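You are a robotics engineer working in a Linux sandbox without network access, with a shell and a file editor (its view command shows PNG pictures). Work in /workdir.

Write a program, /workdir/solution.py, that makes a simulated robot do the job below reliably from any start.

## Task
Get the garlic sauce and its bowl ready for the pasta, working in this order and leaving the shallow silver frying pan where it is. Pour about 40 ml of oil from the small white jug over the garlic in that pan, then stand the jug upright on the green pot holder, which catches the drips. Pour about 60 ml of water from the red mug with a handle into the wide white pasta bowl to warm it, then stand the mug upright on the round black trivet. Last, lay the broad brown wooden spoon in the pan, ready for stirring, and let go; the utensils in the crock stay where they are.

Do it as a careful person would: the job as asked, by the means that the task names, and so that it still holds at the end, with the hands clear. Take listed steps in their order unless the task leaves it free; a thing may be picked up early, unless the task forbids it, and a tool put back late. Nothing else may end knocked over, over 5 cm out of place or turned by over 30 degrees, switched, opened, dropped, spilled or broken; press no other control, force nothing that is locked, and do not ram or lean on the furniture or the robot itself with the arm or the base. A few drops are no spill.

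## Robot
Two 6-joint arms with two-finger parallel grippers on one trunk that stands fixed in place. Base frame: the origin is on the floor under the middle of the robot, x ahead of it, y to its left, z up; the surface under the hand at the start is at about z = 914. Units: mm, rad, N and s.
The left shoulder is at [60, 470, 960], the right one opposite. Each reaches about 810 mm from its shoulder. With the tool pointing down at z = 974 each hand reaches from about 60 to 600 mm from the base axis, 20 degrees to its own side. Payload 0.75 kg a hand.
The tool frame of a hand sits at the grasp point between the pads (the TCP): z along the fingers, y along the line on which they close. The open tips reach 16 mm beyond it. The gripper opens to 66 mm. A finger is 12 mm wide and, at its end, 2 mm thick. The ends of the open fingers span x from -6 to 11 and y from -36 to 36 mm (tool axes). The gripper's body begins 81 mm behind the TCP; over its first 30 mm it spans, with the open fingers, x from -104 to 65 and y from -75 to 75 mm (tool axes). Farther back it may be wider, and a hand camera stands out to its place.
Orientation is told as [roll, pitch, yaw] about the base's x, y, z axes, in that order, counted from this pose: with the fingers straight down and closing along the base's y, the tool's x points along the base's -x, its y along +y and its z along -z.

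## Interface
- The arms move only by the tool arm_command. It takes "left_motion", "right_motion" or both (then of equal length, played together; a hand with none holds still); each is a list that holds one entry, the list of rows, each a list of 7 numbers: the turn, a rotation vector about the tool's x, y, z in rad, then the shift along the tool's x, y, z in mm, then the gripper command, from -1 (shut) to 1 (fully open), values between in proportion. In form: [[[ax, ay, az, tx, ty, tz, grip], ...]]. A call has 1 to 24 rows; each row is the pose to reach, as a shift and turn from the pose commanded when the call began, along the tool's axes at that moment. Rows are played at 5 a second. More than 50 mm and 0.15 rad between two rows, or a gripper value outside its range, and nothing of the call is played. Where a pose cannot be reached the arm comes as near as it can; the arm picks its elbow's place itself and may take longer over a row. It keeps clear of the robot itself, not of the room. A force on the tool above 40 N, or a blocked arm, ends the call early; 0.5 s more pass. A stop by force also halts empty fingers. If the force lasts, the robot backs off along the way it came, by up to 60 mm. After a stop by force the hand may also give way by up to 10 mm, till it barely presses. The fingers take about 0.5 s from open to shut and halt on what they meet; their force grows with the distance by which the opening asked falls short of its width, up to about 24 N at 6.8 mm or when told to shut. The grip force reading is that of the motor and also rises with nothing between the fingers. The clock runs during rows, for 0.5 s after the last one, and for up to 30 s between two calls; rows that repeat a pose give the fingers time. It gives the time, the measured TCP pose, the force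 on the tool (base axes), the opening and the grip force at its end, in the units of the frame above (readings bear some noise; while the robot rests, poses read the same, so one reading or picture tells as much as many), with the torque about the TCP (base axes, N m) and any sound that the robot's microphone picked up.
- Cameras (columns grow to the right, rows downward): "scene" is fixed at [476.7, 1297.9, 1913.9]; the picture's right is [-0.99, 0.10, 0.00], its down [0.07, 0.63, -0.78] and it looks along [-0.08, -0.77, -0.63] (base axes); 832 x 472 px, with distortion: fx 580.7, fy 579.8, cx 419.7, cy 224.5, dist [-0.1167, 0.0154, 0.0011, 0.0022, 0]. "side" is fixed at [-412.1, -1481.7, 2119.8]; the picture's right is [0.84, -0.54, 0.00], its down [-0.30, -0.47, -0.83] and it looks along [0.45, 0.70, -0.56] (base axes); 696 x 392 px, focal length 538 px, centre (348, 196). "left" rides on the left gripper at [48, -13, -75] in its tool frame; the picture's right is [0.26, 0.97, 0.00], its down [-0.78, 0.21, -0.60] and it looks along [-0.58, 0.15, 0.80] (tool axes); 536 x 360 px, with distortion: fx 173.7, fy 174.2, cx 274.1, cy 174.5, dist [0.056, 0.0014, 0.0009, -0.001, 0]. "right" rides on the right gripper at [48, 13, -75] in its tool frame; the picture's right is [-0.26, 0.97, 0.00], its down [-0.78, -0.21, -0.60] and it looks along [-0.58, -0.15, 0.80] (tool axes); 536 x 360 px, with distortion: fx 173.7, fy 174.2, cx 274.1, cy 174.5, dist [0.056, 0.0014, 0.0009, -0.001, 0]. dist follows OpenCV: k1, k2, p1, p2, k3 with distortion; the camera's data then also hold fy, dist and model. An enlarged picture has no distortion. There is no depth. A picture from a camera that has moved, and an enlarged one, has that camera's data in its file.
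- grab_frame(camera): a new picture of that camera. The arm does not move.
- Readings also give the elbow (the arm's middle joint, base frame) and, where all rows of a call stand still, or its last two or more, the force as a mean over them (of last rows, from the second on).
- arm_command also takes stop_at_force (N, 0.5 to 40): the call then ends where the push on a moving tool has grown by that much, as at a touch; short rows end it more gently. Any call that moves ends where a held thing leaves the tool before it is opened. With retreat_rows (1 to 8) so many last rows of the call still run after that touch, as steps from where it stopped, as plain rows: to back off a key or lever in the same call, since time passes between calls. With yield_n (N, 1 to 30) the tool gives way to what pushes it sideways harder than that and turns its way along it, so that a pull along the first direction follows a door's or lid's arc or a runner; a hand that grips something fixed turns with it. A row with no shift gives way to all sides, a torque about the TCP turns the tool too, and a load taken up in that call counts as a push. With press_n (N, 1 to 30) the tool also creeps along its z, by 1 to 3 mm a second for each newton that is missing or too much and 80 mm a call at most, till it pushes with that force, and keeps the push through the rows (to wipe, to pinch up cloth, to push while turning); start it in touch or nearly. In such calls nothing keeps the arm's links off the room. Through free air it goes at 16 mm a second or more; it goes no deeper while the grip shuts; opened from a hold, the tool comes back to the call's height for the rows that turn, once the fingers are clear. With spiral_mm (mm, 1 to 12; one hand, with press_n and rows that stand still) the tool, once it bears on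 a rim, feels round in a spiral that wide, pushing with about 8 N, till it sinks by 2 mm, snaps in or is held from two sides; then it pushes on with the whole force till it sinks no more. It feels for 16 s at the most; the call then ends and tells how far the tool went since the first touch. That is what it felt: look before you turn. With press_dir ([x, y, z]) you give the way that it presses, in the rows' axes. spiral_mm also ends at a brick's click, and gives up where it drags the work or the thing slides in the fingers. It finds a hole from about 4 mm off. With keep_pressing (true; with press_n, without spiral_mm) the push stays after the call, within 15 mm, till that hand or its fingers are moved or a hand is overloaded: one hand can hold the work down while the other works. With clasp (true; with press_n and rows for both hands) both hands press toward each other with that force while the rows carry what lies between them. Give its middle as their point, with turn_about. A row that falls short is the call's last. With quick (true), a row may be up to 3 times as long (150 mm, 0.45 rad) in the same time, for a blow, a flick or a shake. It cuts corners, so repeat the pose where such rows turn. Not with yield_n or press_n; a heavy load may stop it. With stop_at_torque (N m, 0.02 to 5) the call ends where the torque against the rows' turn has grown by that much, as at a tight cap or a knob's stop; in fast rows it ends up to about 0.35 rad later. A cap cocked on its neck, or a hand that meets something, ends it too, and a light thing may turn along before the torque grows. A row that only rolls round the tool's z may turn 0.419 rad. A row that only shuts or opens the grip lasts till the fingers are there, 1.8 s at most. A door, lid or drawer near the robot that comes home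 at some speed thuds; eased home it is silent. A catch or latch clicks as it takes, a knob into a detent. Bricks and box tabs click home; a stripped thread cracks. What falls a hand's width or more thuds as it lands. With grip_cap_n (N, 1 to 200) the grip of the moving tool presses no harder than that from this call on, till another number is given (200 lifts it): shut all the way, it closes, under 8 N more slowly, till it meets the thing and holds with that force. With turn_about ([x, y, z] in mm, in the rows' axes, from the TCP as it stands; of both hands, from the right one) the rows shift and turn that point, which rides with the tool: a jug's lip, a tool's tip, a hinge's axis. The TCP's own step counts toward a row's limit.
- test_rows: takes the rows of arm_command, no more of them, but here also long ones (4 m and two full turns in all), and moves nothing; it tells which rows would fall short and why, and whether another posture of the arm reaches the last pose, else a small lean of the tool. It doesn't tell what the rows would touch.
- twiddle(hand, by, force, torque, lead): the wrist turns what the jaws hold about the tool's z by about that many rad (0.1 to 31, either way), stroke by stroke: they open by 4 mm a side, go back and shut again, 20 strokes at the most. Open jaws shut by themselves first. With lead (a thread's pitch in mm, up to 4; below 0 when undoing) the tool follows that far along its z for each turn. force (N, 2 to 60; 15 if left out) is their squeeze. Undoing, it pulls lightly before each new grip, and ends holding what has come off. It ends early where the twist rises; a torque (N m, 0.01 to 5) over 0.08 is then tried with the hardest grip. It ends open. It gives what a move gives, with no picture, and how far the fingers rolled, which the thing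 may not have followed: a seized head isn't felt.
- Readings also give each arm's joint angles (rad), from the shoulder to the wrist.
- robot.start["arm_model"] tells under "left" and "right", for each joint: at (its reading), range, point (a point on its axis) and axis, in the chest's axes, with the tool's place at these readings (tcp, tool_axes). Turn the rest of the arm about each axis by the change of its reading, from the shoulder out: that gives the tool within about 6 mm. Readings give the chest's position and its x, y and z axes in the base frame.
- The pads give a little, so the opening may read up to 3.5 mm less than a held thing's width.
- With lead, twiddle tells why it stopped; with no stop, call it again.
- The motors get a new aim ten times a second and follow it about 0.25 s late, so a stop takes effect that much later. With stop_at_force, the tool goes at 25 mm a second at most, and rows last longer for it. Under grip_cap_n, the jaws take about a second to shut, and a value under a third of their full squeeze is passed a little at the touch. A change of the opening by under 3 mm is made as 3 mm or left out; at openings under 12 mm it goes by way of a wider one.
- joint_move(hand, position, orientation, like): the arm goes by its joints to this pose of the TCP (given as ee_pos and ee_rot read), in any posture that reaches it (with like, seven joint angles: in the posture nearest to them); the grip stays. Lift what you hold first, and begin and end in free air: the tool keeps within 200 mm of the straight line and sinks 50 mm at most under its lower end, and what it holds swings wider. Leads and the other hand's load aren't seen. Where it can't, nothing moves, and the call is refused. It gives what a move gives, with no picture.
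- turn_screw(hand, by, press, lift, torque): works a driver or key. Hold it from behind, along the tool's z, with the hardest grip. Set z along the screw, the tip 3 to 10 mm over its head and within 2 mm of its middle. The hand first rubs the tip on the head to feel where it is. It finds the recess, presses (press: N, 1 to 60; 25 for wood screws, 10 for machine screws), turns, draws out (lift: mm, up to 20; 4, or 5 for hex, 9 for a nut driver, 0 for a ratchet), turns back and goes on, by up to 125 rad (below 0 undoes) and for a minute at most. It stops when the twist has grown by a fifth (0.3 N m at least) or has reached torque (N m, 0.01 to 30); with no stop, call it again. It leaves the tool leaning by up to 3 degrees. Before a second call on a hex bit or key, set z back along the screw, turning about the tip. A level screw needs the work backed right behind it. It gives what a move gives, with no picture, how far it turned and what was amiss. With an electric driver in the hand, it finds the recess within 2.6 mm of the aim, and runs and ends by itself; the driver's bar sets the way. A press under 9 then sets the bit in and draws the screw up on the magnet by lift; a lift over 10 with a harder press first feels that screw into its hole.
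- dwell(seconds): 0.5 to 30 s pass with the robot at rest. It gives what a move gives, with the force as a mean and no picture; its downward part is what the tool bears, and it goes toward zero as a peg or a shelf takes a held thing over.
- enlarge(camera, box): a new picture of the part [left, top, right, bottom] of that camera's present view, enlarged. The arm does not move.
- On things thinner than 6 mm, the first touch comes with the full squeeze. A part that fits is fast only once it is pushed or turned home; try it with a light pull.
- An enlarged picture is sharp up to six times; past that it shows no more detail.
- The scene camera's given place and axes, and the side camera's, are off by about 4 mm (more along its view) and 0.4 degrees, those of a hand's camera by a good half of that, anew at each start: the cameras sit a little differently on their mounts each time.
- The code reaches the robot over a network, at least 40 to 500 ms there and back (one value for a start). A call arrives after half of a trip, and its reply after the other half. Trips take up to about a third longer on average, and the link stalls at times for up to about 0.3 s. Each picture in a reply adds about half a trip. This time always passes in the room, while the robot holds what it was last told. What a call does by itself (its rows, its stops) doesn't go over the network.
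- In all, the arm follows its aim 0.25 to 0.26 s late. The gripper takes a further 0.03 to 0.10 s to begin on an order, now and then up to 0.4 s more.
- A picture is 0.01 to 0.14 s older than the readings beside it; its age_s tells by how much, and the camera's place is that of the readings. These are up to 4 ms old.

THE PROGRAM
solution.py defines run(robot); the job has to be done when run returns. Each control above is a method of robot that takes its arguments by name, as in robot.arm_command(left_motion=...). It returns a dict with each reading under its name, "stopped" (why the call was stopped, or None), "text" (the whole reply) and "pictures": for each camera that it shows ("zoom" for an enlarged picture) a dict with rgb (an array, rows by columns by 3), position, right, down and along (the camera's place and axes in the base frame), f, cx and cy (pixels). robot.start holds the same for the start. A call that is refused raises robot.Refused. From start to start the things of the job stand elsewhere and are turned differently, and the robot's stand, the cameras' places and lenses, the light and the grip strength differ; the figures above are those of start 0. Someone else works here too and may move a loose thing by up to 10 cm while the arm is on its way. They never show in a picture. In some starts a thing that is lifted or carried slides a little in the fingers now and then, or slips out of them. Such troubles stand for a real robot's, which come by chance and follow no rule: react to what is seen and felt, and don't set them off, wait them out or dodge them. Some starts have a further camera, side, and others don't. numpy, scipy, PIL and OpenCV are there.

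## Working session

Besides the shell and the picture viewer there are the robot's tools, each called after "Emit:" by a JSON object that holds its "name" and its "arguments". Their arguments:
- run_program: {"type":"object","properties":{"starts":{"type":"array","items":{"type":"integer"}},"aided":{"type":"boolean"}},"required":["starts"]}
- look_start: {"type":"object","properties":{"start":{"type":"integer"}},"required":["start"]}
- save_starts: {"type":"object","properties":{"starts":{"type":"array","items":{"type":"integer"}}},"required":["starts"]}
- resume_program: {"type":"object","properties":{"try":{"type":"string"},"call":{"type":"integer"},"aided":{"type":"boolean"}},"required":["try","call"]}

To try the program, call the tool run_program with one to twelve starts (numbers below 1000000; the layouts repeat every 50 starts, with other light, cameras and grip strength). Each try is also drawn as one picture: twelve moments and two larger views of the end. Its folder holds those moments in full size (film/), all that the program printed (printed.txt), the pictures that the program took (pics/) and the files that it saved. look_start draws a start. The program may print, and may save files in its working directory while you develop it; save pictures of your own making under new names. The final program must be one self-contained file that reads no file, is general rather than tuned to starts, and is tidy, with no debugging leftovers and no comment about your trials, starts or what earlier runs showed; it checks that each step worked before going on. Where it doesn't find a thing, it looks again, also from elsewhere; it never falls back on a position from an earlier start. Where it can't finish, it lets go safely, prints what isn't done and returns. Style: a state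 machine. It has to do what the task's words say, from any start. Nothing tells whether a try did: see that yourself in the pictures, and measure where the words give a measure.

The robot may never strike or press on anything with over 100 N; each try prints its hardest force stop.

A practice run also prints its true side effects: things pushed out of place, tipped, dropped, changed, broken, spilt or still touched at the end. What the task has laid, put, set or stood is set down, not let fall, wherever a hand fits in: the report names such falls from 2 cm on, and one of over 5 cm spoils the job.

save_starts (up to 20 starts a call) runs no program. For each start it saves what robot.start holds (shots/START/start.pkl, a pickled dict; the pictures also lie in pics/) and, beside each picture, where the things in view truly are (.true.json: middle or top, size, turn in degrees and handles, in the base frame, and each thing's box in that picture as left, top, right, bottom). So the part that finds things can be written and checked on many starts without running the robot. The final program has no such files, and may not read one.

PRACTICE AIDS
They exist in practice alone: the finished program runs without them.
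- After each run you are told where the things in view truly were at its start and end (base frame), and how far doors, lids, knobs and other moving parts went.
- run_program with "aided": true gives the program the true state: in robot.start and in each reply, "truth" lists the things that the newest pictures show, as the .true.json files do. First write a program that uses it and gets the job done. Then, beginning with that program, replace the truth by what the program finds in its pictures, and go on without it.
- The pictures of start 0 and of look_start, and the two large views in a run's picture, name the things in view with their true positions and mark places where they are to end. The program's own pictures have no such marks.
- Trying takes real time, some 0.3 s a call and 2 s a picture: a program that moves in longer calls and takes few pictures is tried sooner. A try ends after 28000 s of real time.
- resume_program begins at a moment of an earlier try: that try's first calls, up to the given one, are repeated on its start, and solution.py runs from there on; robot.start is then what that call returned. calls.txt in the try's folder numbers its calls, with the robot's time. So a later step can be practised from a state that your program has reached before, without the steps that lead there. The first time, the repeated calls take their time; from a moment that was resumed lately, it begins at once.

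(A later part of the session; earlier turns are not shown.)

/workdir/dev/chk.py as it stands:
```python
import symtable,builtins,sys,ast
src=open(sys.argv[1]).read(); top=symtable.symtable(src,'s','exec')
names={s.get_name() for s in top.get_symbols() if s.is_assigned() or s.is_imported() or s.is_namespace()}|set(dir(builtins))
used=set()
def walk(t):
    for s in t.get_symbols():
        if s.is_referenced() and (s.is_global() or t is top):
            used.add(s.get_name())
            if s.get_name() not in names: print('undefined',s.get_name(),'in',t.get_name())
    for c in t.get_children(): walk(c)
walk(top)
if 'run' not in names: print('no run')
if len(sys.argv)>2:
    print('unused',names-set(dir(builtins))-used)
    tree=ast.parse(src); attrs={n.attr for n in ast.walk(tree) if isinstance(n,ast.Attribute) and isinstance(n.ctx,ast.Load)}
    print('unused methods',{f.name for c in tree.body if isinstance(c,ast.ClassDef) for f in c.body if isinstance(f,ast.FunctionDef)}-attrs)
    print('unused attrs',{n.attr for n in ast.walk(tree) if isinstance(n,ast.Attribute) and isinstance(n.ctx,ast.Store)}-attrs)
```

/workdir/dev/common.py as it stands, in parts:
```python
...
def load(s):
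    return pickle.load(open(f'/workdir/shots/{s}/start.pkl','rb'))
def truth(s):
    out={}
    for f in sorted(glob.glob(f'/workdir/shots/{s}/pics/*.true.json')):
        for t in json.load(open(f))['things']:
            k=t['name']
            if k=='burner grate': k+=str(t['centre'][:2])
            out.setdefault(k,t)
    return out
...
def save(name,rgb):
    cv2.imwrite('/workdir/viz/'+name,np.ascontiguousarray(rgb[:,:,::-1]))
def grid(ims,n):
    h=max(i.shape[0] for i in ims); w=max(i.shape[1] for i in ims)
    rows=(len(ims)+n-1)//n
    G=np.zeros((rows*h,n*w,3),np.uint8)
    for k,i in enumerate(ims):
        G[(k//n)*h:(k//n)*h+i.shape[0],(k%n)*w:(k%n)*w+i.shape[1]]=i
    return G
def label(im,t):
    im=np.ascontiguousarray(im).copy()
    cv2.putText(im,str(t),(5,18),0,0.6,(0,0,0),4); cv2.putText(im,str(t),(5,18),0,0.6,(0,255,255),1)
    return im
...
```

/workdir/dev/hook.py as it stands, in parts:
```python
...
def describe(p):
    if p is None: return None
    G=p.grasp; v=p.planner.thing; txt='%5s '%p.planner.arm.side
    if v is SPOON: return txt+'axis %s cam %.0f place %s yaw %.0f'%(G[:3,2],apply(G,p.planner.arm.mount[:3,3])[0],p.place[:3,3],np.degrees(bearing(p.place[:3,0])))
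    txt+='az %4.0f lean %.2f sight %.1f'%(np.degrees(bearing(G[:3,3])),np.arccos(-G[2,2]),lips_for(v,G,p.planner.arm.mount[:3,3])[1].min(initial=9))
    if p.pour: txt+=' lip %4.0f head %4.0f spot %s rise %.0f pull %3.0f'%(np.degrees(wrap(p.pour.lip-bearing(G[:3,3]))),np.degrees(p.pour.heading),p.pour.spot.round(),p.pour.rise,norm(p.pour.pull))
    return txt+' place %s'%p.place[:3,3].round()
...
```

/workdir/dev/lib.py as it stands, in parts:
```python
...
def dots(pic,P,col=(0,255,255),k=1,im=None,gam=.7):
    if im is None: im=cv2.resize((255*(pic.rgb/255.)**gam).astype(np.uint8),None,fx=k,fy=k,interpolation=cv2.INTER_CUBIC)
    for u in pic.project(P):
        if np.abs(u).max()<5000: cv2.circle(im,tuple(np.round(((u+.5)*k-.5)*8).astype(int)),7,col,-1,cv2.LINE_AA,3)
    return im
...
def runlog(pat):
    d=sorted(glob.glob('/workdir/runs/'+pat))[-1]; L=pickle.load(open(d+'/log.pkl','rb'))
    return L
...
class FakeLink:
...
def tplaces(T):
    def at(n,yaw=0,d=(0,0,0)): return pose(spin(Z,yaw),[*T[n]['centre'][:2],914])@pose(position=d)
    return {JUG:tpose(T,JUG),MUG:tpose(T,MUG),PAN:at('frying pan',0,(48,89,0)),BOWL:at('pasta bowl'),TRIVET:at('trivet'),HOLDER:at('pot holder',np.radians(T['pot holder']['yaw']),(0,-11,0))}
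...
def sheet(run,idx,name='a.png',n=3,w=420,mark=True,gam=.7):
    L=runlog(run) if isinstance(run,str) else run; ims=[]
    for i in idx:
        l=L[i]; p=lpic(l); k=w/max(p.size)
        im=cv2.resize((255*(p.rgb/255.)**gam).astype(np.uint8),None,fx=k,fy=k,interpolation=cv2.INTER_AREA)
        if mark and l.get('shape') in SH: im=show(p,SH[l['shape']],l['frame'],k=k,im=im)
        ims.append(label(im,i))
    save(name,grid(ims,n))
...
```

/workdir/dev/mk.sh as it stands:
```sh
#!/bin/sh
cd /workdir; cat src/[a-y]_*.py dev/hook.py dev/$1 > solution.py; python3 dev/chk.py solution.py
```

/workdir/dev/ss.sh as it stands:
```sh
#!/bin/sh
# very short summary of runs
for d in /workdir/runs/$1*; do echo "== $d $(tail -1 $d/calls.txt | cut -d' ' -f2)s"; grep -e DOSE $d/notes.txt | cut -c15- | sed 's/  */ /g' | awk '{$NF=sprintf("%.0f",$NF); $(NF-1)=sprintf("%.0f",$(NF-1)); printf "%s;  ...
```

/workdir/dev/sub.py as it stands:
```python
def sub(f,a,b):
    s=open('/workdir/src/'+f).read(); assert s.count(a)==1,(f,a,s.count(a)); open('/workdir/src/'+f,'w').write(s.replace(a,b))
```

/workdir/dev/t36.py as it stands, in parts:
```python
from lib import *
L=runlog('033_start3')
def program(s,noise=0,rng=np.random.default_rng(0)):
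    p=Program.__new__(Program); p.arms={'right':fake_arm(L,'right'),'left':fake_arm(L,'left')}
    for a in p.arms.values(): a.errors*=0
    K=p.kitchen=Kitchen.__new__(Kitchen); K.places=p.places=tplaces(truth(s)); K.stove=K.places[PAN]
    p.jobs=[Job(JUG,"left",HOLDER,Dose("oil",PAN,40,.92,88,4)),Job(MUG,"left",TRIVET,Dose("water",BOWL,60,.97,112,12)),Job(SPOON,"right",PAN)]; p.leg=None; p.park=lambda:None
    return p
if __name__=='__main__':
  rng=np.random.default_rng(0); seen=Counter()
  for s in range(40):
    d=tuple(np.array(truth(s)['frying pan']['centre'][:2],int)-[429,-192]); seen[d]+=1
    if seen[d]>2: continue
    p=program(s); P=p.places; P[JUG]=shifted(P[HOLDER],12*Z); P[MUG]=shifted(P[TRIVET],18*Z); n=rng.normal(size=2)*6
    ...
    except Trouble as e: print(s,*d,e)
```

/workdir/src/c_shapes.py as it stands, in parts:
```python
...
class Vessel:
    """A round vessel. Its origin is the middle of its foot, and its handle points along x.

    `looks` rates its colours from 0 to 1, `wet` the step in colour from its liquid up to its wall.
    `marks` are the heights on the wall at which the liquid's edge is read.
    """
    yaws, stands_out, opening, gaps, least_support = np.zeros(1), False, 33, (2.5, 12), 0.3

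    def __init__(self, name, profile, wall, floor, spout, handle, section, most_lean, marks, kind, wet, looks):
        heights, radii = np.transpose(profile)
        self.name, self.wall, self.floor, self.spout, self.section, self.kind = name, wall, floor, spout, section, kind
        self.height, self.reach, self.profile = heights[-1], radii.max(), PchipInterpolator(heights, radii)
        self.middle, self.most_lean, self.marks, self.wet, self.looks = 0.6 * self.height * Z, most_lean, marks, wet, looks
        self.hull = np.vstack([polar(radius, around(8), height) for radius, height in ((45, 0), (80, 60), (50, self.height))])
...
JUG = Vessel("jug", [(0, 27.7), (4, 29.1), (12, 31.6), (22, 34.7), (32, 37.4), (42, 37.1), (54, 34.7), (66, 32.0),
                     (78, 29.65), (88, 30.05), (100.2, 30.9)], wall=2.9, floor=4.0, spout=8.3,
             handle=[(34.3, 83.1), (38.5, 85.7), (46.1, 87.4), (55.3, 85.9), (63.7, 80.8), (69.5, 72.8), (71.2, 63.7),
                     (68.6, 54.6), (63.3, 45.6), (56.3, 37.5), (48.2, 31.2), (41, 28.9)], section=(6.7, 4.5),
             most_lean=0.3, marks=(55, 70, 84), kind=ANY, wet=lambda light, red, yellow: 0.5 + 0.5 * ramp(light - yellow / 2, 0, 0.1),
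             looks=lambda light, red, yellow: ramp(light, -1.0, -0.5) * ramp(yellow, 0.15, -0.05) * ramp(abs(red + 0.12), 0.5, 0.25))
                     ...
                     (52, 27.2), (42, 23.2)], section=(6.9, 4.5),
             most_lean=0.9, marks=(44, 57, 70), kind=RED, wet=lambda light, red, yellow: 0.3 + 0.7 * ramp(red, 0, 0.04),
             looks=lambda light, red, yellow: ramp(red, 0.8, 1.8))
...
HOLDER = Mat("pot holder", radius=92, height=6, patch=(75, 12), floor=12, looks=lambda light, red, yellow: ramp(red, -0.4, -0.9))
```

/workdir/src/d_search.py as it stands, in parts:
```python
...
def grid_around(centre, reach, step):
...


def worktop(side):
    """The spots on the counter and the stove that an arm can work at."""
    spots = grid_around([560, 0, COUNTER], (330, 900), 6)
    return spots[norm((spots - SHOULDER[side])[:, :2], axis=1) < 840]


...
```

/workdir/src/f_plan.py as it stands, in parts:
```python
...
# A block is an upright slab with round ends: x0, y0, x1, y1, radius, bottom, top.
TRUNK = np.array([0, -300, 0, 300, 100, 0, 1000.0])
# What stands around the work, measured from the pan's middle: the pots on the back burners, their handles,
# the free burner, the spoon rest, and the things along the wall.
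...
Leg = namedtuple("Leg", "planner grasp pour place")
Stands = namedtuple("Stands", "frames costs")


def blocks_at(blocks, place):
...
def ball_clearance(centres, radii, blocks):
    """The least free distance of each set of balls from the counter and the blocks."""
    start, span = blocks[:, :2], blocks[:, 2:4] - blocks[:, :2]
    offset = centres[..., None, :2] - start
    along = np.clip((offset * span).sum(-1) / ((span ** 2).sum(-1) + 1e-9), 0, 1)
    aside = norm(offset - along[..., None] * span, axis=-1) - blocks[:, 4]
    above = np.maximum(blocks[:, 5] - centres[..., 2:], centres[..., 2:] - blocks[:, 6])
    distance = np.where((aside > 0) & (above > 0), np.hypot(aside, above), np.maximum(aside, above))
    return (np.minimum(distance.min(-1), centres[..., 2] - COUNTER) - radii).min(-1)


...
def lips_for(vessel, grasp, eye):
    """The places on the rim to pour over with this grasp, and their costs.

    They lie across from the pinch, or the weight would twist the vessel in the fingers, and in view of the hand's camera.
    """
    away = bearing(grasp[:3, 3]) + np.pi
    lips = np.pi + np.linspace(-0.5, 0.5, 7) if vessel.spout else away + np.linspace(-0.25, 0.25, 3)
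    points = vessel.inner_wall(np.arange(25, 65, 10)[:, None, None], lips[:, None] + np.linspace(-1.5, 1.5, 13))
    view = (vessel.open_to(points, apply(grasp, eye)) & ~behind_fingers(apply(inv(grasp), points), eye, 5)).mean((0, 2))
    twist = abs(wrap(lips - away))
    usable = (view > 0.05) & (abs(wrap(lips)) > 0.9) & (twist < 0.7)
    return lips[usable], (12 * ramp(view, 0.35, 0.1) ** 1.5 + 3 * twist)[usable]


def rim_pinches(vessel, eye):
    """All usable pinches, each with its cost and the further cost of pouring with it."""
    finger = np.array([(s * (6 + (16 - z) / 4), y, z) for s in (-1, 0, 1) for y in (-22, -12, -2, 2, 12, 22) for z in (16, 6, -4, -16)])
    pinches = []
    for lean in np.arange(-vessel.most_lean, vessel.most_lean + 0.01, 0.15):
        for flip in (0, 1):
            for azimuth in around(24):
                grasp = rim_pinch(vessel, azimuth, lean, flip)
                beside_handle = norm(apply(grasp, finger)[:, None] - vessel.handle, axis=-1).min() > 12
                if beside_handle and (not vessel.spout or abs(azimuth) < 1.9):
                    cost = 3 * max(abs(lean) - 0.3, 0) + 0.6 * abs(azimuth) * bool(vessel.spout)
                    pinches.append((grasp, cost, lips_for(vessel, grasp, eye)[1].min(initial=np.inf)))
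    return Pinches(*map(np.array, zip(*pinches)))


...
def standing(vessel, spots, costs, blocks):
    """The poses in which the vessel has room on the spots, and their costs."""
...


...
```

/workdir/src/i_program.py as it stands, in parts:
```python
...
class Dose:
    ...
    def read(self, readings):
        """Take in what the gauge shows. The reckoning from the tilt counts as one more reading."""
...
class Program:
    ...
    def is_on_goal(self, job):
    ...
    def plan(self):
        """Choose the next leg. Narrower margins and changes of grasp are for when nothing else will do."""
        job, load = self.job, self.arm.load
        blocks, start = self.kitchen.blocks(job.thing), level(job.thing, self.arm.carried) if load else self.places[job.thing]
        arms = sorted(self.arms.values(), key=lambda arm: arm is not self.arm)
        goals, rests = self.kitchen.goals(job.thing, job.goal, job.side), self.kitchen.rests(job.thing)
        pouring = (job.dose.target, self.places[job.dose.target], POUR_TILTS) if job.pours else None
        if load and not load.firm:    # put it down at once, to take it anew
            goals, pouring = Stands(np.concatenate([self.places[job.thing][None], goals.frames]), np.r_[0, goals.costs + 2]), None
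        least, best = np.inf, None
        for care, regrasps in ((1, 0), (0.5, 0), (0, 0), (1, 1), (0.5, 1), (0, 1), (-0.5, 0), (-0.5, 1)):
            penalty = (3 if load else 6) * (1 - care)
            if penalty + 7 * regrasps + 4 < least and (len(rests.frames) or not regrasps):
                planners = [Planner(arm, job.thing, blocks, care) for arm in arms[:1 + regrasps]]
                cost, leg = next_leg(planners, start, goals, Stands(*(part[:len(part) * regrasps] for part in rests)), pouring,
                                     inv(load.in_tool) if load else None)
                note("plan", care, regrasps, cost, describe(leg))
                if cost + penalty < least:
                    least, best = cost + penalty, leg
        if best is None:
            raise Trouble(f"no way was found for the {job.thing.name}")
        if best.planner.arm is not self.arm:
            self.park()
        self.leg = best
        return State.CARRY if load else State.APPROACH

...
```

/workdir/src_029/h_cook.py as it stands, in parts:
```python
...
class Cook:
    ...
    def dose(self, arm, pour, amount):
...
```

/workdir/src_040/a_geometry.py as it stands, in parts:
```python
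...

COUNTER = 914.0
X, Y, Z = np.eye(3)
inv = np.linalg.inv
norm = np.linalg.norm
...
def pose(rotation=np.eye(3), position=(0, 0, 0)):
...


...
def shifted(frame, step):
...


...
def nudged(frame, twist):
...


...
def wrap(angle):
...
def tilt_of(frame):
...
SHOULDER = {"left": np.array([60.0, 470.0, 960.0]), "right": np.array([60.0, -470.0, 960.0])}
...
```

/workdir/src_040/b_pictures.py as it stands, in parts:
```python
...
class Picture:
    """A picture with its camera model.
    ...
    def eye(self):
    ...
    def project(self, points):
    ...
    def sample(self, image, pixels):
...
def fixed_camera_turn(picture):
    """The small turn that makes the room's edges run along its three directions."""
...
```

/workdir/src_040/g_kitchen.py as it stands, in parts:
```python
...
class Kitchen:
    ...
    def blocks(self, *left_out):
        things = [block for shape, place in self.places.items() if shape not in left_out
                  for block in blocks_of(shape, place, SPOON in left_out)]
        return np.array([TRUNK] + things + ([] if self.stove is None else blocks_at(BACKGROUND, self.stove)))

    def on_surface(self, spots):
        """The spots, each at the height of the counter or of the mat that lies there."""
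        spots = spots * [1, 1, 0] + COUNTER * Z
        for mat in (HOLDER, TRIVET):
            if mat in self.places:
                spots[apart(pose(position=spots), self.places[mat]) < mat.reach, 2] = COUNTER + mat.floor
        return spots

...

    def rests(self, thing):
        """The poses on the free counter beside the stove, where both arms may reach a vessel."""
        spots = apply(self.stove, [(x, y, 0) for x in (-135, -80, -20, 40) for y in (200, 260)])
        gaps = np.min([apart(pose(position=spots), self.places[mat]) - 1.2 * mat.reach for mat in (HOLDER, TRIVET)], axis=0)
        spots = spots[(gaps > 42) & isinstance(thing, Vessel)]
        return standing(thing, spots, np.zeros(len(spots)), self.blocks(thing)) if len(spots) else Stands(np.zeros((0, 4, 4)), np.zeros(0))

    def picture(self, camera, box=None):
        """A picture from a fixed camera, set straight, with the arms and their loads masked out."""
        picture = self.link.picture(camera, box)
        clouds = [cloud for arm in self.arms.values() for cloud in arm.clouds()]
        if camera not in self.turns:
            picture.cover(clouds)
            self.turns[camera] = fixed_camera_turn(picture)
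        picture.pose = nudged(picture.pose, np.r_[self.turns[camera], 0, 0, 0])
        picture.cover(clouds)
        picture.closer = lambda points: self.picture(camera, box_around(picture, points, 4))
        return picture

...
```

View /workdir/viz/a.png

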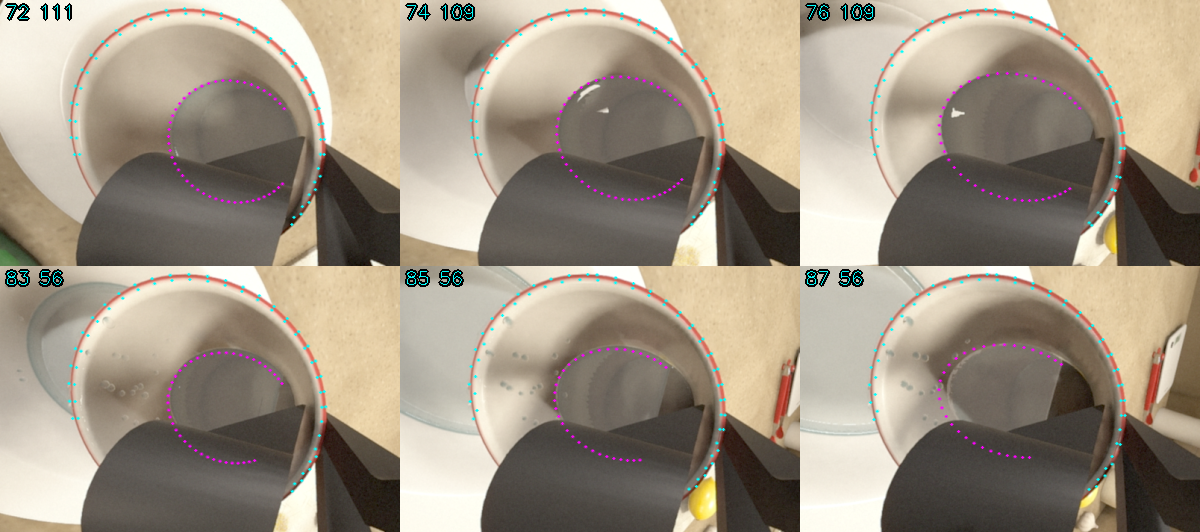

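```bash
cd /workdir/dev; export OMP_NUM_THREADS=1; sed -i 's/marks=(44, 57, 70)/marks=(42, 52, 62)/' ../src/c_shapes.py; python3 - <<'E'
from lib import *
ims=[]
for s,c in ((2,'scene'),(2,'side'),(30,'scene'),(30,'side')):
    st=pickle.load(open('/workdir/shots/%d/start.pkl'%s,'rb'))
    if c not in st['pictures']: print(s,'no',c); continue
    p=Picture(st['pictures'][c]); q=p.project(np.array([[300,0,900.]]))[0].astype(int); k=2.4
    im=dots(p,np.array([[x,y,880.] for x in (0,100,200) for y in (-200,0,200)]),k=k,gam=.55)
    x0,y0=np.clip((q*k-[380,300]).astype(int),0,None); ims.append(label(im[y0:y0+600,x0:x0+760].copy(),'%d %s'%(s,c)))
save('a.png',grid(ims,2))
E
```

```text
(no output)
```

View /workdir/viz/a.png

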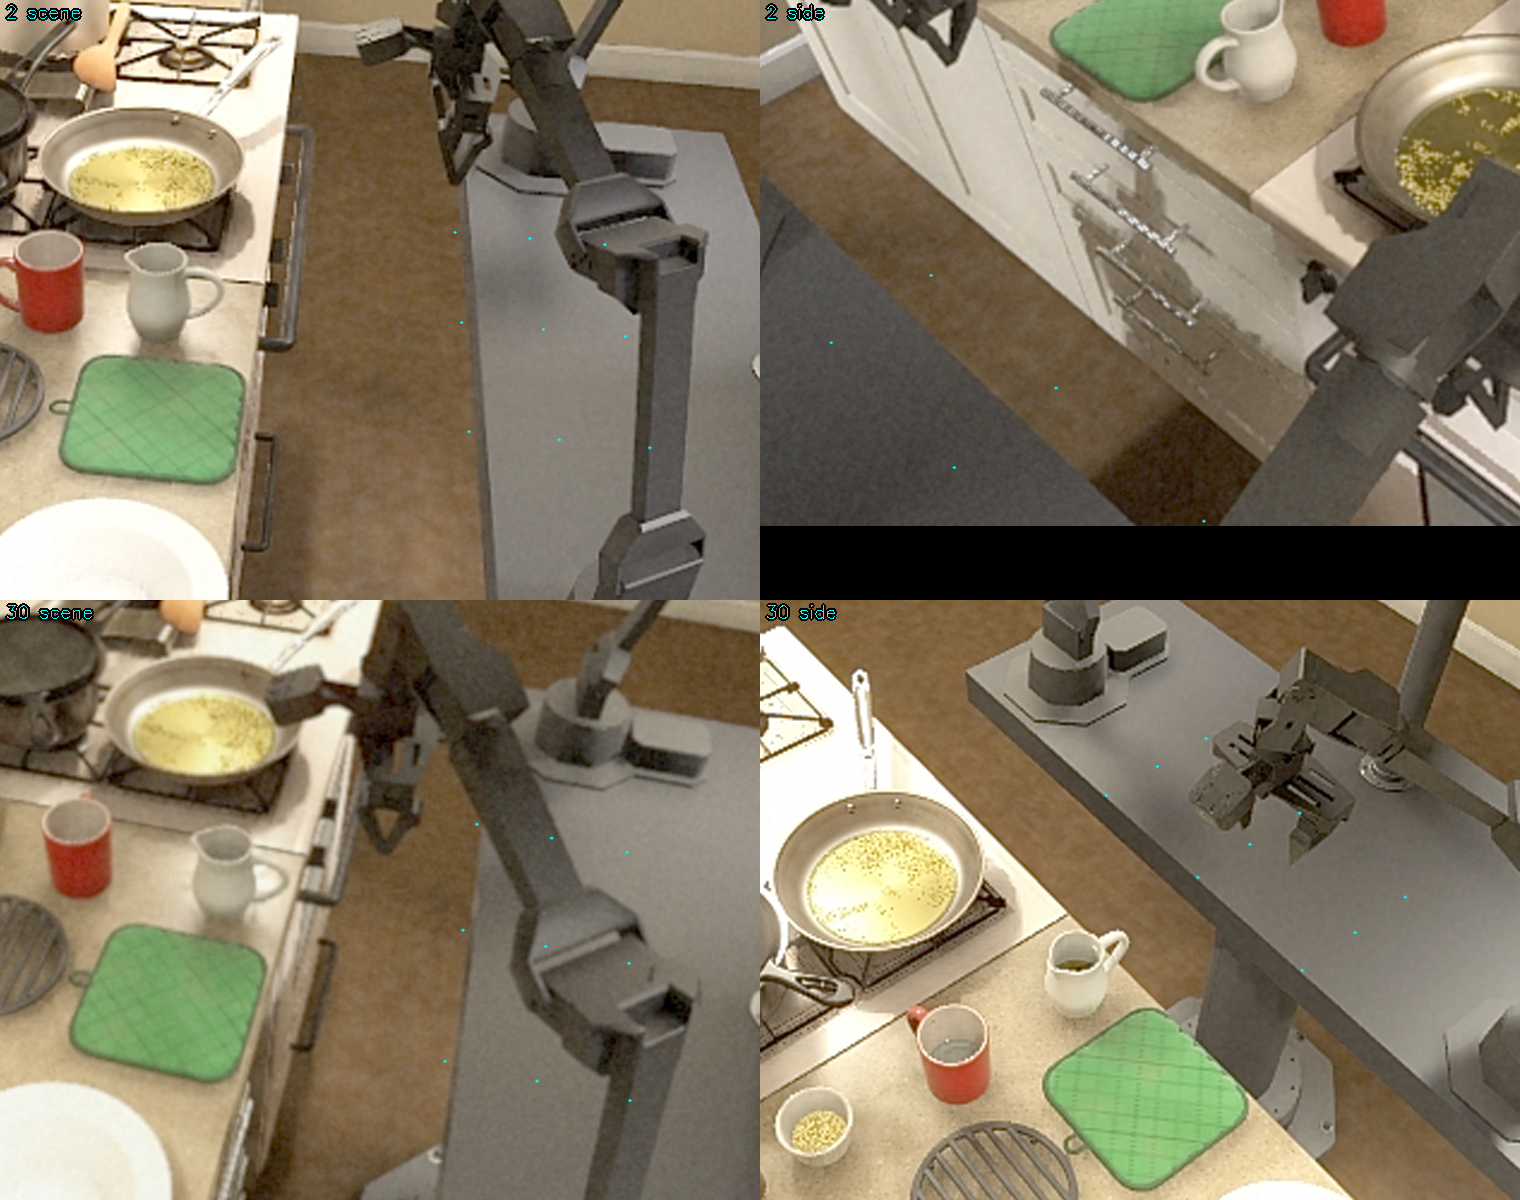

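```bash
cd /workdir/dev; export OMP_NUM_THREADS=1; cat > t57.py <<'E'
from lib import *
ys=np.linspace(-250,250,60); xs=np.arange(120,230,1.); zs=np.arange(780,900,1.); tot=np.zeros((len(xs),len(zs)))
for s in range(40):
    st=pickle.load(open('/workdir/shots/%d/start.pkl'%s,'rb'))
    for c in ('scene','side'):
        if c not in st['pictures']: continue
        p=Picture(st['pictures'][c]); p.pose=nudged(p.pose,np.r_[fixed_camera_turn(p),0,0,0])
        P=np.stack(np.broadcast_arrays(xs[:,None,None],ys,zs[None,:,None]),-1).reshape(-1,len(ys),3)
        a,b=(p.sample(p.colour,p.project(P+d*X)) for d in (-3,3))
        tot+=np.median(np.minimum(norm(a-b,axis=-1),.5),1).reshape(tot.shape)
k=np.unravel_index(tot.argmax(),tot.shape); print(xs[k[0]],zs[k[1]],tot.max())
im=cv2.resize((255*tot/tot.max()).astype(np.uint8).T[::-1],None,fx=4,fy=4); save('a.png',np.dstack([im]*3))
print([(z,xs[tot[:,j].argmax()],round(tot[:,j].max(),1)) for j,z in enumerate(zs) if j%6==0])
E
python3 t57.py | sed 's/np.float64//g'
```

```text
178.0 835.0 29.67021381855011
[((780.0), (179.0), (25.5)), ((786.0), (181.0), (26.2)), ((792.0), (181.0), (25.9)), ((798.0), (182.0), (24.6)), ((804.0), (182.0), (22.5)), ((810.0), (180.0), (20.9)), ((816.0), (177.0), (21.5)), ((822.0), (176.0), (24.2)), ((828.0), (177.0), (27.7)), ((834.0), (178.0), (29.6)), ((840.0), (180.0), (29.0)), ((846.0), (181.0), (26.8)), ((852.0), (183.0), (23.9)), ((858.0), (186.0), (20.5)), ((864.0), (188.0), (18.2)), ((870.0), (196.0), (17.0)), ((876.0), (199.0), (16.0)), ((882.0), (203.0), (15.0)), ((888.0), (206.0), (14.4)), ((894.0), (208.0), (13.4))]
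```

```bash
cd /workdir/dev; export OMP_NUM_THREADS=1; python3 - <<'E'
from lib import *
st=pickle.load(open('/workdir/shots/30/start.pkl','rb')); p=Picture(st['pictures']['side']); k=2.4
q=p.project(np.array([[300,0,900.]]))[0].astype(int); x0,y0=np.clip((q*k-[380,300]).astype(int),0,None)
for name,(u,v) in dict(pole=(1385,775),corner=(966,670),box=(1165,650)).items():
    px=(np.array([u-760+x0,v-600+y0])+.5)/k-.5; ray=p.pose[:3,:3]@np.r_[(px-p.centre)/p.focal,1]; print(name,p.eye+ray*(833-p.eye[2])/ray[2])
E
python3 - <<'E'
from sub import sub
sub('a_geometry.py','COUNTER = 914.0\n','COUNTER, PLATE = 914.0, 833.0    # heights of the worktop and of the plate between the arms\n')
sub('f_plan.py','''TRUNK = np.array([0, -300, 0, 300, 100, 0, 1000.0])
''','''# Always there are the worktop, the robot's plate and its camera pole.
FIXED = [(1200, -2000, 1200, 2000, 1000, 0, COUNTER), (0, -2000, 0, 2000, 400, 0, PLATE), (-190, 0, -190, 0, 70, 0, 2000)]
''')
sub('f_plan.py','from the counter and the blocks.','from the blocks.')
sub('f_plan.py','(np.minimum(distance.min(-1), centres[..., 2] - COUNTER) - radii).min(-1)','(distance.min(-1) - radii).min(-1)')
sub('g_kitchen.py','np.array([TRUNK] + things','np.array(FIXED + things')
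sub('g_kitchen.py','''each at the height of the counter or of the mat that lies there."""
        spots = spots * [1, 1, 0] + COUNTER * Z
''','''each at the height of the robot's plate, of the counter or of the mat that lies there."""
        spots = spots * [1, 1, 0] + np.where(spots[:, :1] < 200, PLATE, COUNTER) * Z
''')
s=open('/workdir/src/g_kitchen.py').read()
a=s.index('    def rests('); b=s.index('    def picture(')
s=s[:a]+'''    def rests(self, thing):
        """The poses on the robot's plate, where both arms reach a vessel."""
        return standing(thing, np.array([(95, 0, PLATE)]), [0], self.blocks(thing)) if isinstance(thing, Vessel) else NOWHERE

'''+s[b:]
open('/workdir/src/g_kitchen.py','w').write(s)
sub('f_plan.py','Stands = namedtuple("Stands", "frames costs")\n','Stands = namedtuple("Stands", "frames costs")\nNOWHERE = Stands(np.zeros((0, 4, 4)), np.zeros(0))\n')
sub('i_program.py','Stands(*(part[:len(part) * regrasps] for part in rests)), pouring,\n                                     inv','rests if regrasps else NOWHERE, pouring, inv')
sub('d_search.py','''"""The spots on the counter and the stove that an arm can work at."""
    spots = grid_around([560, 0, COUNTER], (330, 900), 6)
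    return spots[norm((spots - SHOULDER[side])[:, :2], axis=1) < 840]''','''"""The spots on the counter, the stove and the middle of the robot's plate that an arm can work at."""
    spots = np.vstack([grid_around([560, 0, COUNTER], (330, 900), 6), grid_around([60, 0, COUNTER], (108, 150), 6)])
    return spots[norm((spots - SHOULDER[side])[:, :2], axis=1) < 840]''')
E
cat > t58.py <<'E'
from t36 import *
job=int(sys.argv[1])
for s in eval(sys.argv[2]):
    d=tuple(np.array(truth(s)['frying pan']['centre'][:2],int)-[429,-192])
    p=program(s); P=p.places; p.job=p.jobs[job]; t=time.time(); v=p.job.thing
    if job: P[JUG]=shifted(P[HOLDER],12*Z)
    for _ in range(4):
        try: p.plan()
        except Trouble as e: print(s,*d,e,flush=True); break
        print(s,*d,'care',p.leg.planner.care,describe(p.leg),'%.0fs'%(time.time()-t),flush=True); P[v]=p.leg.place
        if p.leg.pour: p.job.dose.poured=99
        p.leg=None
        if not p.job.pours and p.is_on_goal(p.job): break
E
(python3 t58.py 0 "[2,24,16]" > o52a.txt &  python3 t58.py 0 "[25,30,39]" > o52b.txt; wait); cat o52a.txt o52b.txt
```

```text
pole [-203.92   -1.23  833.  ]
corner [ 168.18 -611.38  833.  ]
box [-136.1 -443.7  833. ]
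2 150 -50 no way was found for the jug
24 50 -150 care 1  left az  -54 lean 0.31 sight 9.0 place [ 95.   0. 833.] 7s
24 50 -150 care 1 right az  -38 lean 0.17 sight 1.3 lip -170 head  144 spot [ 527. -253.  997.] rise 50 pull  70 place [ 95.   0. 833.] 10s
24 50 -150 care 1  left az   51 lean 0.31 sight 2.7 place [449. 180. 926.] 11s
16 -50 -50 care 1  left az  -51 lean 0.31 sight 5.6 lip -148 head  132 spot [392. -94. 997.] rise 50 pull 210 place [349. 280. 926.] 4s
25 0 -100 care 1  left az   51 lean 0.31 sight 2.7 place [ 95.   0. 833.] 7s
25 0 -100 care 1 right az  -38 lean 0.17 sight 1.3 lip -170 head  120 spot [ 477. -203.  997.] rise 50 pull   0 place [ 95.   0. 833.] 11s
25 0 -100 care 1  left az   38 lean 0.17 sight 3.5 place [399. 230. 926.] 12s
30 100 -100 care 1  left az   51 lean 0.31 sight 9.0 place [ 95.   0. 833.] 8s
30 100 -100 care 1 right az  -51 lean 0.31 sight 2.7 lip -157 head -132 spot [ 577. -203.  997.] rise 50 pull 210 place [ 95.   0. 833.] 12s
30 100 -100 care 1  left az   51 lean 0.31 sight 2.7 place [499. 230. 926.] 12s
39 50 0 care 1  left az   53 lean 0.17 sight 3.5 lip  155 head  156 spot [484. -50. 997.] rise 50 pull 210 place [449. 330. 926.] 1s
```

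```bash
cd /workdir/dev; export OMP_NUM_THREADS=1; python3 - <<'E'
from sub import sub
sub('f_plan.py','(-190, 0, -190, 0, 70, 0, 2000)','(-204, 0, -204, 0, 50, 0, 2000)')
sub('f_plan.py','''    usable = (view > 0.05) & (abs(wrap(lips)) > 0.9) & (twist < 0.7)
''','''    usable = (view > 0.05) & (abs(wrap(lips)) > 0.9) & (twist < 0.7) & (np.pi - tilt_of(grasp) < vessel.most_lean + 0.12)
''')
sub('f_plan.py','np.arange(-vessel.most_lean, vessel.most_lean + 0.01, 0.15)','np.arange(-vessel.most_lean - 0.3, vessel.most_lean + 0.31, 0.15)')
sub('f_plan.py','cost = 3 * max(abs(lean) - 0.3, 0) +','cost = 3 * max(abs(lean) - 0.3, 0) + 15 * max(abs(lean) - vessel.most_lean, 0) +')
sub('c_shapes.py','most_lean=0.9,','most_lean=0.6,')
sub('c_shapes.py','''    `marks` are the heights on the wall at which the liquid's edge is read.
''','''    `marks` are the heights on the wall at which the liquid's edge is read. A pinch that leans along the rim by more
    than `most_lean` is too loose for pouring.
''')
E
(python3 t58.py 0 "[2,24]" > o52a.txt; python3 t58.py 1 "[2,24,25]" >> o52a.txt &  python3 t58.py 1 "[30,34,39]" > o52b.txt; wait); cat o52a.txt o52b.txt; python3 - <<'E'
from lib import *
for s in (2,24,25,30,34,39):
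    P=tplaces(truth(s)); print(s,[(k.name,int(norm((P[k][:3,3]-SHOULDER['left'])[:2]))) for k in P])
E
```

```text
2 150 -50 care 1  left az   51 lean 0.45 sight 9.0 place [ 95.   0. 833.] 12s
2 150 -50 care 1 right az  -51 lean 0.31 sight 2.7 lip -157 head -144 spot [ 627. -153.  997.] rise 50 pull 210 place [ 95.   0. 833.] 16s
2 150 -50 care 1  left az   51 lean 0.31 sight 2.7 place [549. 280. 926.] 16s
24 50 -150 care 1  left az  -54 lean 0.31 sight 9.0 place [ 95.   0. 833.] 8s
24 50 -150 care 1 right az  -38 lean 0.17 sight 1.3 lip -170 head  144 spot [ 527. -253.  997.] rise 50 pull  70 place [ 95.   0. 833.] 13s
24 50 -150 care 1  left az   51 lean 0.31 sight 2.7 place [449. 180. 926.] 14s
2 150 -50 care 0  left az   57 lean 0.90 sight 9.0 place [ 95.   0. 833.] 11s
2 150 -50 care 1  left az  100 lean 0.15 sight 0.0 lip -180 head  -84 spot [561. 540. 978.] rise 20 pull   0 place [ 95.   0. 833.] 18s
2 150 -50 care 1  left az   57 lean 0.90 sight 9.0 place [726. 289. 932.] 18s
24 50 -150 care 1  left az -131 lean 0.75 sight 9.0 place [ 95.   0. 833.] 9s
24 50 -150 care 1  left az   94 lean 0.60 sight 0.0 lip -180 head  -60 spot [478. 433. 978.] rise 20 pull   0 place [644. 188. 932.] 12s
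25 0 -100 care 1  left az   71 lean 0.45 sight 0.8 lip -166 head -132 spot [400. 484. 978.] rise 20 pull   0 place [610. 230. 932.] 4s
30 100 -100 care 0.5  left az  147 lean 0.90 sight 9.0 place [ 95.   0. 833.] 14s
30 100 -100 care 0.5  left az -109 lean 0.60 sight 0.0 lip -180 head   72 spot [544. 519. 978.] rise 20 pull   0 place [677. 242. 932.] 15s
34 50 50 care 0.5  left az   56 lean 0.60 sight 0.0 lip -180 head   84 spot [477. 660. 978.] rise 20 pull   0 place [660. 380. 932.] 3s
39 50 0 care 1  left az  -64 lean 0.60 sight 0.0 lip -180 head   84 spot [499. 676. 978.] rise 20 pull   0 place [660. 330. 932.] 2s
2 [('jug', 613), ('mug', 724), ('pan', 842), ('bowl', 507), ('trivet', 725), ('pot holder', 524)]
24 [('jug', 547), ('mug', 677), ('pan', 860), ('bowl', 408), ('trivet', 666), ('pot holder', 485)]
25 [('jug', 519), ('mug', 616), ('pan', 791), ('bowl', 354), ('trivet', 600), ('pot holder', 415)]
30 [('jug', 572), ('mug', 709), ('pan', 848), ('bowl', 478), ('trivet', 692), ('pot holder', 500)]
34 [('jug', 418), ('mug', 668), ('pan', 701), ('bowl', 448), ('trivet', 606), ('pot holder', 399)]
39 [('jug', 511), ('mug', 624), ('pan', 739), ('bowl', 474), ('trivet', 616), ('pot holder', 413)]
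```

```bash
cd /workdir/dev; ./mk.sh none.py
```

```text
(no output)
```

Emit:
{"name": "run_program", "arguments": {"starts": [2], "aided": true}}

```text
start 2: the program ran to its end; ended at 797 s after 323 calls; force stops 2, the hardest at 40 N; side effects: none; picture: runs/044_start2/film.png
truly, at the start (base frame, mm): milk jug middle [548.0, 123.0, 964.0], turned 178.0 degrees; frying pan middle [579.0, -242.0, 978.0], turned -118.0 degrees; pot holder middle [560.0, 280.0, 920.0], turned -90.0 degrees; mug middle [711.0, 120.0, 961.0], turned 13.0 degrees; pasta bowl middle [559.0, 560.0, 936.0], turned -108.0 degrees; trivet middle [760.0, 280.0, 923.0], turned -90.0 degrees; wooden spoon middle [738.0, -544.0, 943.0], turned -90.0 degrees; front right burner knob middle [453.0, -569.0, 838.0], turned to 0.0 degrees (shut 0.0, open 165.0); oven knob middle [453.0, -367.0, 838.0], turned to 0.0 degrees (shut 0.0, open 265.0); back right burner knob middle [453.0, -669.0, 838.0], turned to 0.0 degrees (shut 0.0, open 165.0); burner grate middle [622.0, -588.0, 922.0], turned -90.0 degrees; back left burner knob middle [453.0, -65.0, 838.0], turned to 0.0 degrees (shut 0.0, open 165.0)
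truly, at the end (base frame, mm): milk jug middle [556.0, 292.0, 974.0], turned 60.0 degrees; frying pan middle [579.0, -242.0, 978.0], turned -118.0 degrees; pot holder middle [563.0, 279.0, 920.0], turned -90.0 degrees; mug middle [707.0, 129.0, 961.0], turned 13.0 degrees; pasta bowl middle [559.0, 560.0, 936.0], turned -108.0 degrees; trivet middle [760.0, 280.0, 923.0], turned -90.0 degrees; wooden spoon middle [738.0, -544.0, 943.0], turned -90.0 degrees
truly, parts that move: front right burner knob turns from 0 (shut) to 165 (open) degrees: 0 at the start, 0 to 0 on the way, 0 at the end; oven knob turns from 0 (shut) to 265 (open) degrees: 0 at the start, 0 to 0 on the way, 0 at the end; back right burner knob turns from 0 (shut) to 165 (open) degrees: 0 at the start, 0 to 0 on the way, 0 at the end; back left burner knob turns from 0 (shut) to 165 (open) degrees: 0 at the start, 0 to 0 on the way, 0 at the end; front left burner knob turns from 0 (shut) to 165 (open) degrees: 0 at the start, 0 to 0 on the way, 0 at the end; top drawer slides from 0 (shut) to 575 (open) mm: 0 at the start, 0 to 0 on the way, 0 at the end; second drawer slides from 0 (shut) to 575 (open) mm: 0 at the start, 0 to 0 on the way, 0 at the end
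TAKE: the mug is not where it was
TAKE: the mug is not where it was
TAKE: the mug is not where it was
TAKE: the mug is not where it was
CARRY: the left arm stopped in row 3 (left hand): the force on the tool passed its limit at 40 N (the readings are from after the stop); the commanded pose is now the measured one
RECOVER: the way is out of the left arm's reach
RECOVER: the way is out of the left arm's reach
RECOVER: the way is out of the left arm's reach
RECOVER: the way is out of the left arm's reach
RECOVER: the way is out of the left arm's reach
RECOVER: the way is out of the left arm's reach
Not done: about 62 ml of water are missing in the bowl.
Not done: the mug is not known to rest on the trivet.
Not done: the spoon is not known to rest on the pan.
```

```bash
cd /workdir; dev/ss.sh 044 0; grep -v -e ' dish ' -e 'examine' -e 'plan .* inf None' -e ' gauge ' -e 'moved?' -e fingertips runs/044*/notes.txt | awk '/STATE APPROACH mug/{p=1} p' | grep -v -e 'STATE [SPA]' | cut -c1-4,10-150 | head -48; grep -e 'gap' runs/044*/notes.txt | grep -B1 -A1 '^ *[0-9]* *[0-9]* gap' | head -12 | cut -c1-4,10-150
```

```text
== /workdir/runs/044_start2 797.3s
[80. nan 80.5] 0 4; [32.5 35.5 36. ] 45 -5; 
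118 look mug support 0.41 shift [-0.25  0.06  2.97  1.09  5.69  0.99] #79
118 STATE TAKE mug 
121 look mug support 0.35 shift [-0.35  0.2  -0.   -0.21 -1.34 -0.5 ] #80
121 miss [ 0.42 -0.34  0.18  0.6  -1.2   0.75] [-4.8, 2.6, -9.3] 
125 look mug support 0.20 shift [-0.07  0.04  0.   -1.06  0.32 -2.57] #81
125 STATE RECOVER mug 
128 plan 0 1 25.652  left az   57 lean 0.90 sight 9.0 place [ 95.   0. 833.] 
128 plan -0.5 1 24.151  left az   63 lean 0.90 sight 9.0 place [ 95.   0. 833.] 
130 look mug support 0.42 shift [-0.19  0.17  2.88  1.55  6.24 -0.57] #86
130 STATE TAKE mug 
135 look mug support 0.36 shift [-0.43  0.13  0.   -0.78 -1.2  -0.42] #87
135 miss [ 0.37 -0.12 -0.15  4.12 -0.97  3.92] [-17.6, 10.7, -7.4] 
138 look mug support 0.35 shift [-0.29  0.18 -0.   -0.01  0.28 -0.06] #88
138 miss [ 0.04 -0.08 -0.06 -1.53  0.05 -0.57] [8.7, -7.2, 6.2] 
142 look mug support 0.26 shift [-0.13  0.02 -0.   -0.25  0.29 -1.11] #89
142 STATE RECOVER mug 
145 plan 0 1 25.611  left az   57 lean 0.90 sight 9.0 place [ 95.   0. 833.] 
145 plan -0.5 1 24.158  left az   63 lean 0.90 sight 9.0 place [ 95.   0. 833.] 
147 look mug support 0.42 shift [-0.16  0.1   3.06  1.61  6.93  0.37] #94
147 STATE TAKE mug 
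151 look mug support 0.36 shift [-0.4   0.1   0.    0.57 -1.26 -0.22] #95
151 miss [ 0.38  0.09 -0.52  0.23  0.24  2.67] [3.5, -1.6, 7.0] 
155 look mug support 0.25 shift [-0.02 -0.03  0.   -1.07  0.88 -0.97] #96
155 STATE RECOVER mug 
158 plan 0 1 25.593  left az   57 lean 0.90 sight 9.0 place [ 95.   0. 833.] 
158 plan -0.5 1 24.12  left az   63 lean 0.90 sight 9.0 place [ 95.   0. 833.] 
160 look mug support 0.42 shift [-0.13  0.08  2.96  1.82  6.88 -0.14] #101
160 STATE TAKE mug 
163 look mug support 0.34 shift [-0.27  0.14  0.   -0.25 -0.46 -0.06] #102
163 miss [ 0.58 -0.17  0.09  1.04 -0.63  0.36] [-8.9, 4.3, -6.6] 
165 look mug support 0.28 shift [ 0.12  0.06  0.01 -0.63  0.17 -0.04] #103
165 STATE RECOVER mug 
168 plan 0 1 25.153  left az   63 lean 0.90 sight 9.0 place [ 95.   0. 833.] 
168 plan -0.5 1 24.09  left az   63 lean 0.90 sight 9.0 place [ 95.   0. 833.] 
170 look mug support 0.46 shift [-0.14  0.   -0.32  2.9   6.49  1.32] #108
170 STATE TAKE mug 
175 look mug support 0.44 shift [ 0.2  -0.16  0.23 -0.24  0.36  0.86] #109
175 miss [ 0.48  0.54  0.33  3.75 -0.46 -5.86] [-18.9, 8.5, -3.9] 
176 look mug support 0.45 shift [ 0.17 -0.1  -0.29  0.78 -0.3   0.02] #110
176 miss [-0.24  0.23  0.09  0.87 -0.92  1.78] [20.0, -10.4, 2.4] 
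180 look mug support 0.43 shift [ 0.2  -0.03  0.15 -0.99  0.89  1.26] #111
180 miss [ 0.34 -0.54  0.5  -1.82 -1.52  5.31] [23.5, -14.6, 8.8] 
183 look mug support 0.44 shift [ 0.22  0.09 -0.09 -0.21 -0.18  0.37] #112
183 miss [ 0.15 -0.64  0.34 -1.74 -0.96  6.24] [-10.8, 4.6, 6.7] 
187 look mug support 0.45 shift [ 0.33  0.    0.18 -0.52  0.33  0.46] #113
187 miss [ 0.25 -0.13 -0.06 -1.81 -0.04  6.52] [-21.3, 12.6, 0.6] 
191 look mug support 0.43 shift [ 0.36  0.03  0.01  0.16 -0.02  0.21] #114
191 miss [ 0.17 -0.02  0.2  -1.52 -0.61  6.73] [-17.5, 9.1, 1.3] 
 29 gap 5.8 
 29 in hand support 0.42 [-0.57  1.46 -0.89] tip [16.01 23.2  83.16] tilt 1.6 gap 5.8 #19
--
 41 in hand support 0.37 [-0.66  0.59  0.21] tip [15.93 23.01 83.31] tilt 0.6 gap 5.4 #25
 56 gap 5.8 
 56 in hand support 0.43 [-2.61 -0.23 -3.87] tip [17.71 20.62 78.06] tilt 2.7 gap 5.8 #33
--
 79 in hand support 0.42 [-0.36  0.3   0.09] tip [17.15 20.05 79.87] tilt 0.2 gap 5.8 #61
101 gap 5.8 
101 in hand support 0.51 [-1.07 -1.09 -0.68] tip [18.59 20.25 79.3 ] tilt 1.7 gap 5.8 #69
--
112 in hand support 0.50 [-0.21 -0.04  0.26] tip [18.71 20.38 79.43] tilt 1.0 gap 5.4 #75
```

```bash
cd /workdir; grep -v -e ' dish ' -e 'examine' -e 'plan .* inf None' -e ' gauge ' -e 'moved?' -e fingertips runs/044*/notes.txt | awk '$1>=191' | cut -c1-4,10-150 | head -24; cd dev; python3 - <<'E'
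from lib import *
M=pickle.load(open(glob.glob('/workdir/runs/044*')[0]+'/moves.pkl','rb'))
for i in list(range(186,200)):
    r=M[i]['read']; print(i,M[i]['control'],r['left_joint angles'][3],r['left_contact_force'],r['left_ee_pos'],r['left_finger_gap'],(r.get('stopped') or '')[:30])
L=runlog('044*'); sheet(L,[81,114,115,116],n=4,w=380)
E
```

```text
191 look mug support 0.43 shift [ 0.36  0.03  0.01  0.16 -0.02  0.21] #114
191 miss [ 0.17 -0.02  0.2  -1.52 -0.61  6.73] [-17.5, 9.1, 1.3] 
192 gap 8.3 
192 in hand support 0.37 [-1.82  0.09 -8.08] tip [17.36 30.28 87.42] tilt 1.5 gap 8.3 #115
193 in hand support 0.38 [ 1.1  -2.88  4.76] tip [17.56 30.95 88.37] tilt 1.8 gap 7.2 #116
193 STATE PLAN mug 
193 plan 0 1 14.196  left az   69 lean 0.86 sight 9.0 place [ 95.   0. 833.] 
193 plan -0.5 1 13.171  left az   69 lean 0.86 sight 9.0 place [ 95.   0. 833.] 
193 STATE CARRY mug 
194 STATE RECOVER mug 
194 in hand support 0.40 [-0.09 -2.53  1.41] tip [17.13 31.58 88.24] tilt 2.6 gap 6.8 #117
194 STATE RECOVER mug 
194 in hand support 0.39 [ 0.11  0.06 -0.  ] tip [17.11 31.56 88.09] tilt 2.7 gap 6.8 #118
194 STATE RECOVER mug 
194 in hand support 0.40 [-0.16 -0.13  0.11] tip [17.1  31.65 88.42] tilt 2.6 gap 6.8 #119
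194 STATE RECOVER mug 
194 in hand support 0.40 [-0.   -0.14 -0.02] tip [17.21 31.47 88.19] tilt 2.6 gap 6.8 #120
194 STATE RECOVER mug 
194 in hand support 0.40 [-0.12  0.03  0.09] tip [17.24 31.53 88.27] tilt 2.5 gap 6.8 #121
194 STATE RECOVER mug 
194 in hand support 0.41 [0.05 0.02 0.04] tip [17.2  31.65 88.4 ] tilt 2.5 gap 6.8 #122
194 STATE GIVE_UP mug 
194 in hand support 0.41 [ 0.17 -0.03  0.01] tip [17.26 31.55 88.1 ] tilt 2.7 gap 6.8 #123
186 arm_command 0.785 [-21.3, 12.6, 0.6] [698.4, 162.8, 1008.0] 33.1 
187 arm_command 0.744 [-22.8, 14.0, 0.4] [703.0, 160.2, 1006.2] 33.5 
188 arm_command 0.78 [28.5, -14.7, 3.3] [697.7, 162.8, 1012.5] 33.5 
189 arm_command 0.812 [24.3, -13.6, 8.9] [697.8, 163.2, 1008.5] 33.5 
190 arm_command 0.782 [-17.5, 9.1, 1.3] [698.1, 162.2, 1007.7] 33.5 
191 arm_command 0.782 [5.8, -3.7, 11.7] [697.4, 159.6, 1008.4] 8.3 
192 arm_command 0.588 [-19.8, 9.4, -9.2] [697.3, 158.8, 1042.1] 7.2 
193 arm_command 0.654 [-29.5, 16.3, -11.0] [692.4, 165.4, 1013.9] 6.8 stopped in row 3 (left hand): 
194 arm_command 0.665 [-30.5, 17.3, -9.6] [693.5, 166.5, 1011.6] 6.8 stopped in row 2 (left hand): 
195 arm_command 0.658 [-4.8, 3.9, -0.3] [693.9, 165.7, 1012.1] 32.8 
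196 arm_command 1.07 [21.4, -10.3, 5.3] [617.7, 184.7, 1099.8] 32.8 
197 joint_move 1.382 [12.3, 6.4, 7.3] [440.8, 692.4, 1166.6] 32.8 
198 joint_move 1.695 [1.9, 7.8, 8.3] [76.0, 686.8, 1187.4] 32.8 Traceback (most recent call last):
  File "<stdin>", line 4, in <module>
IndexError: list index out of range
```

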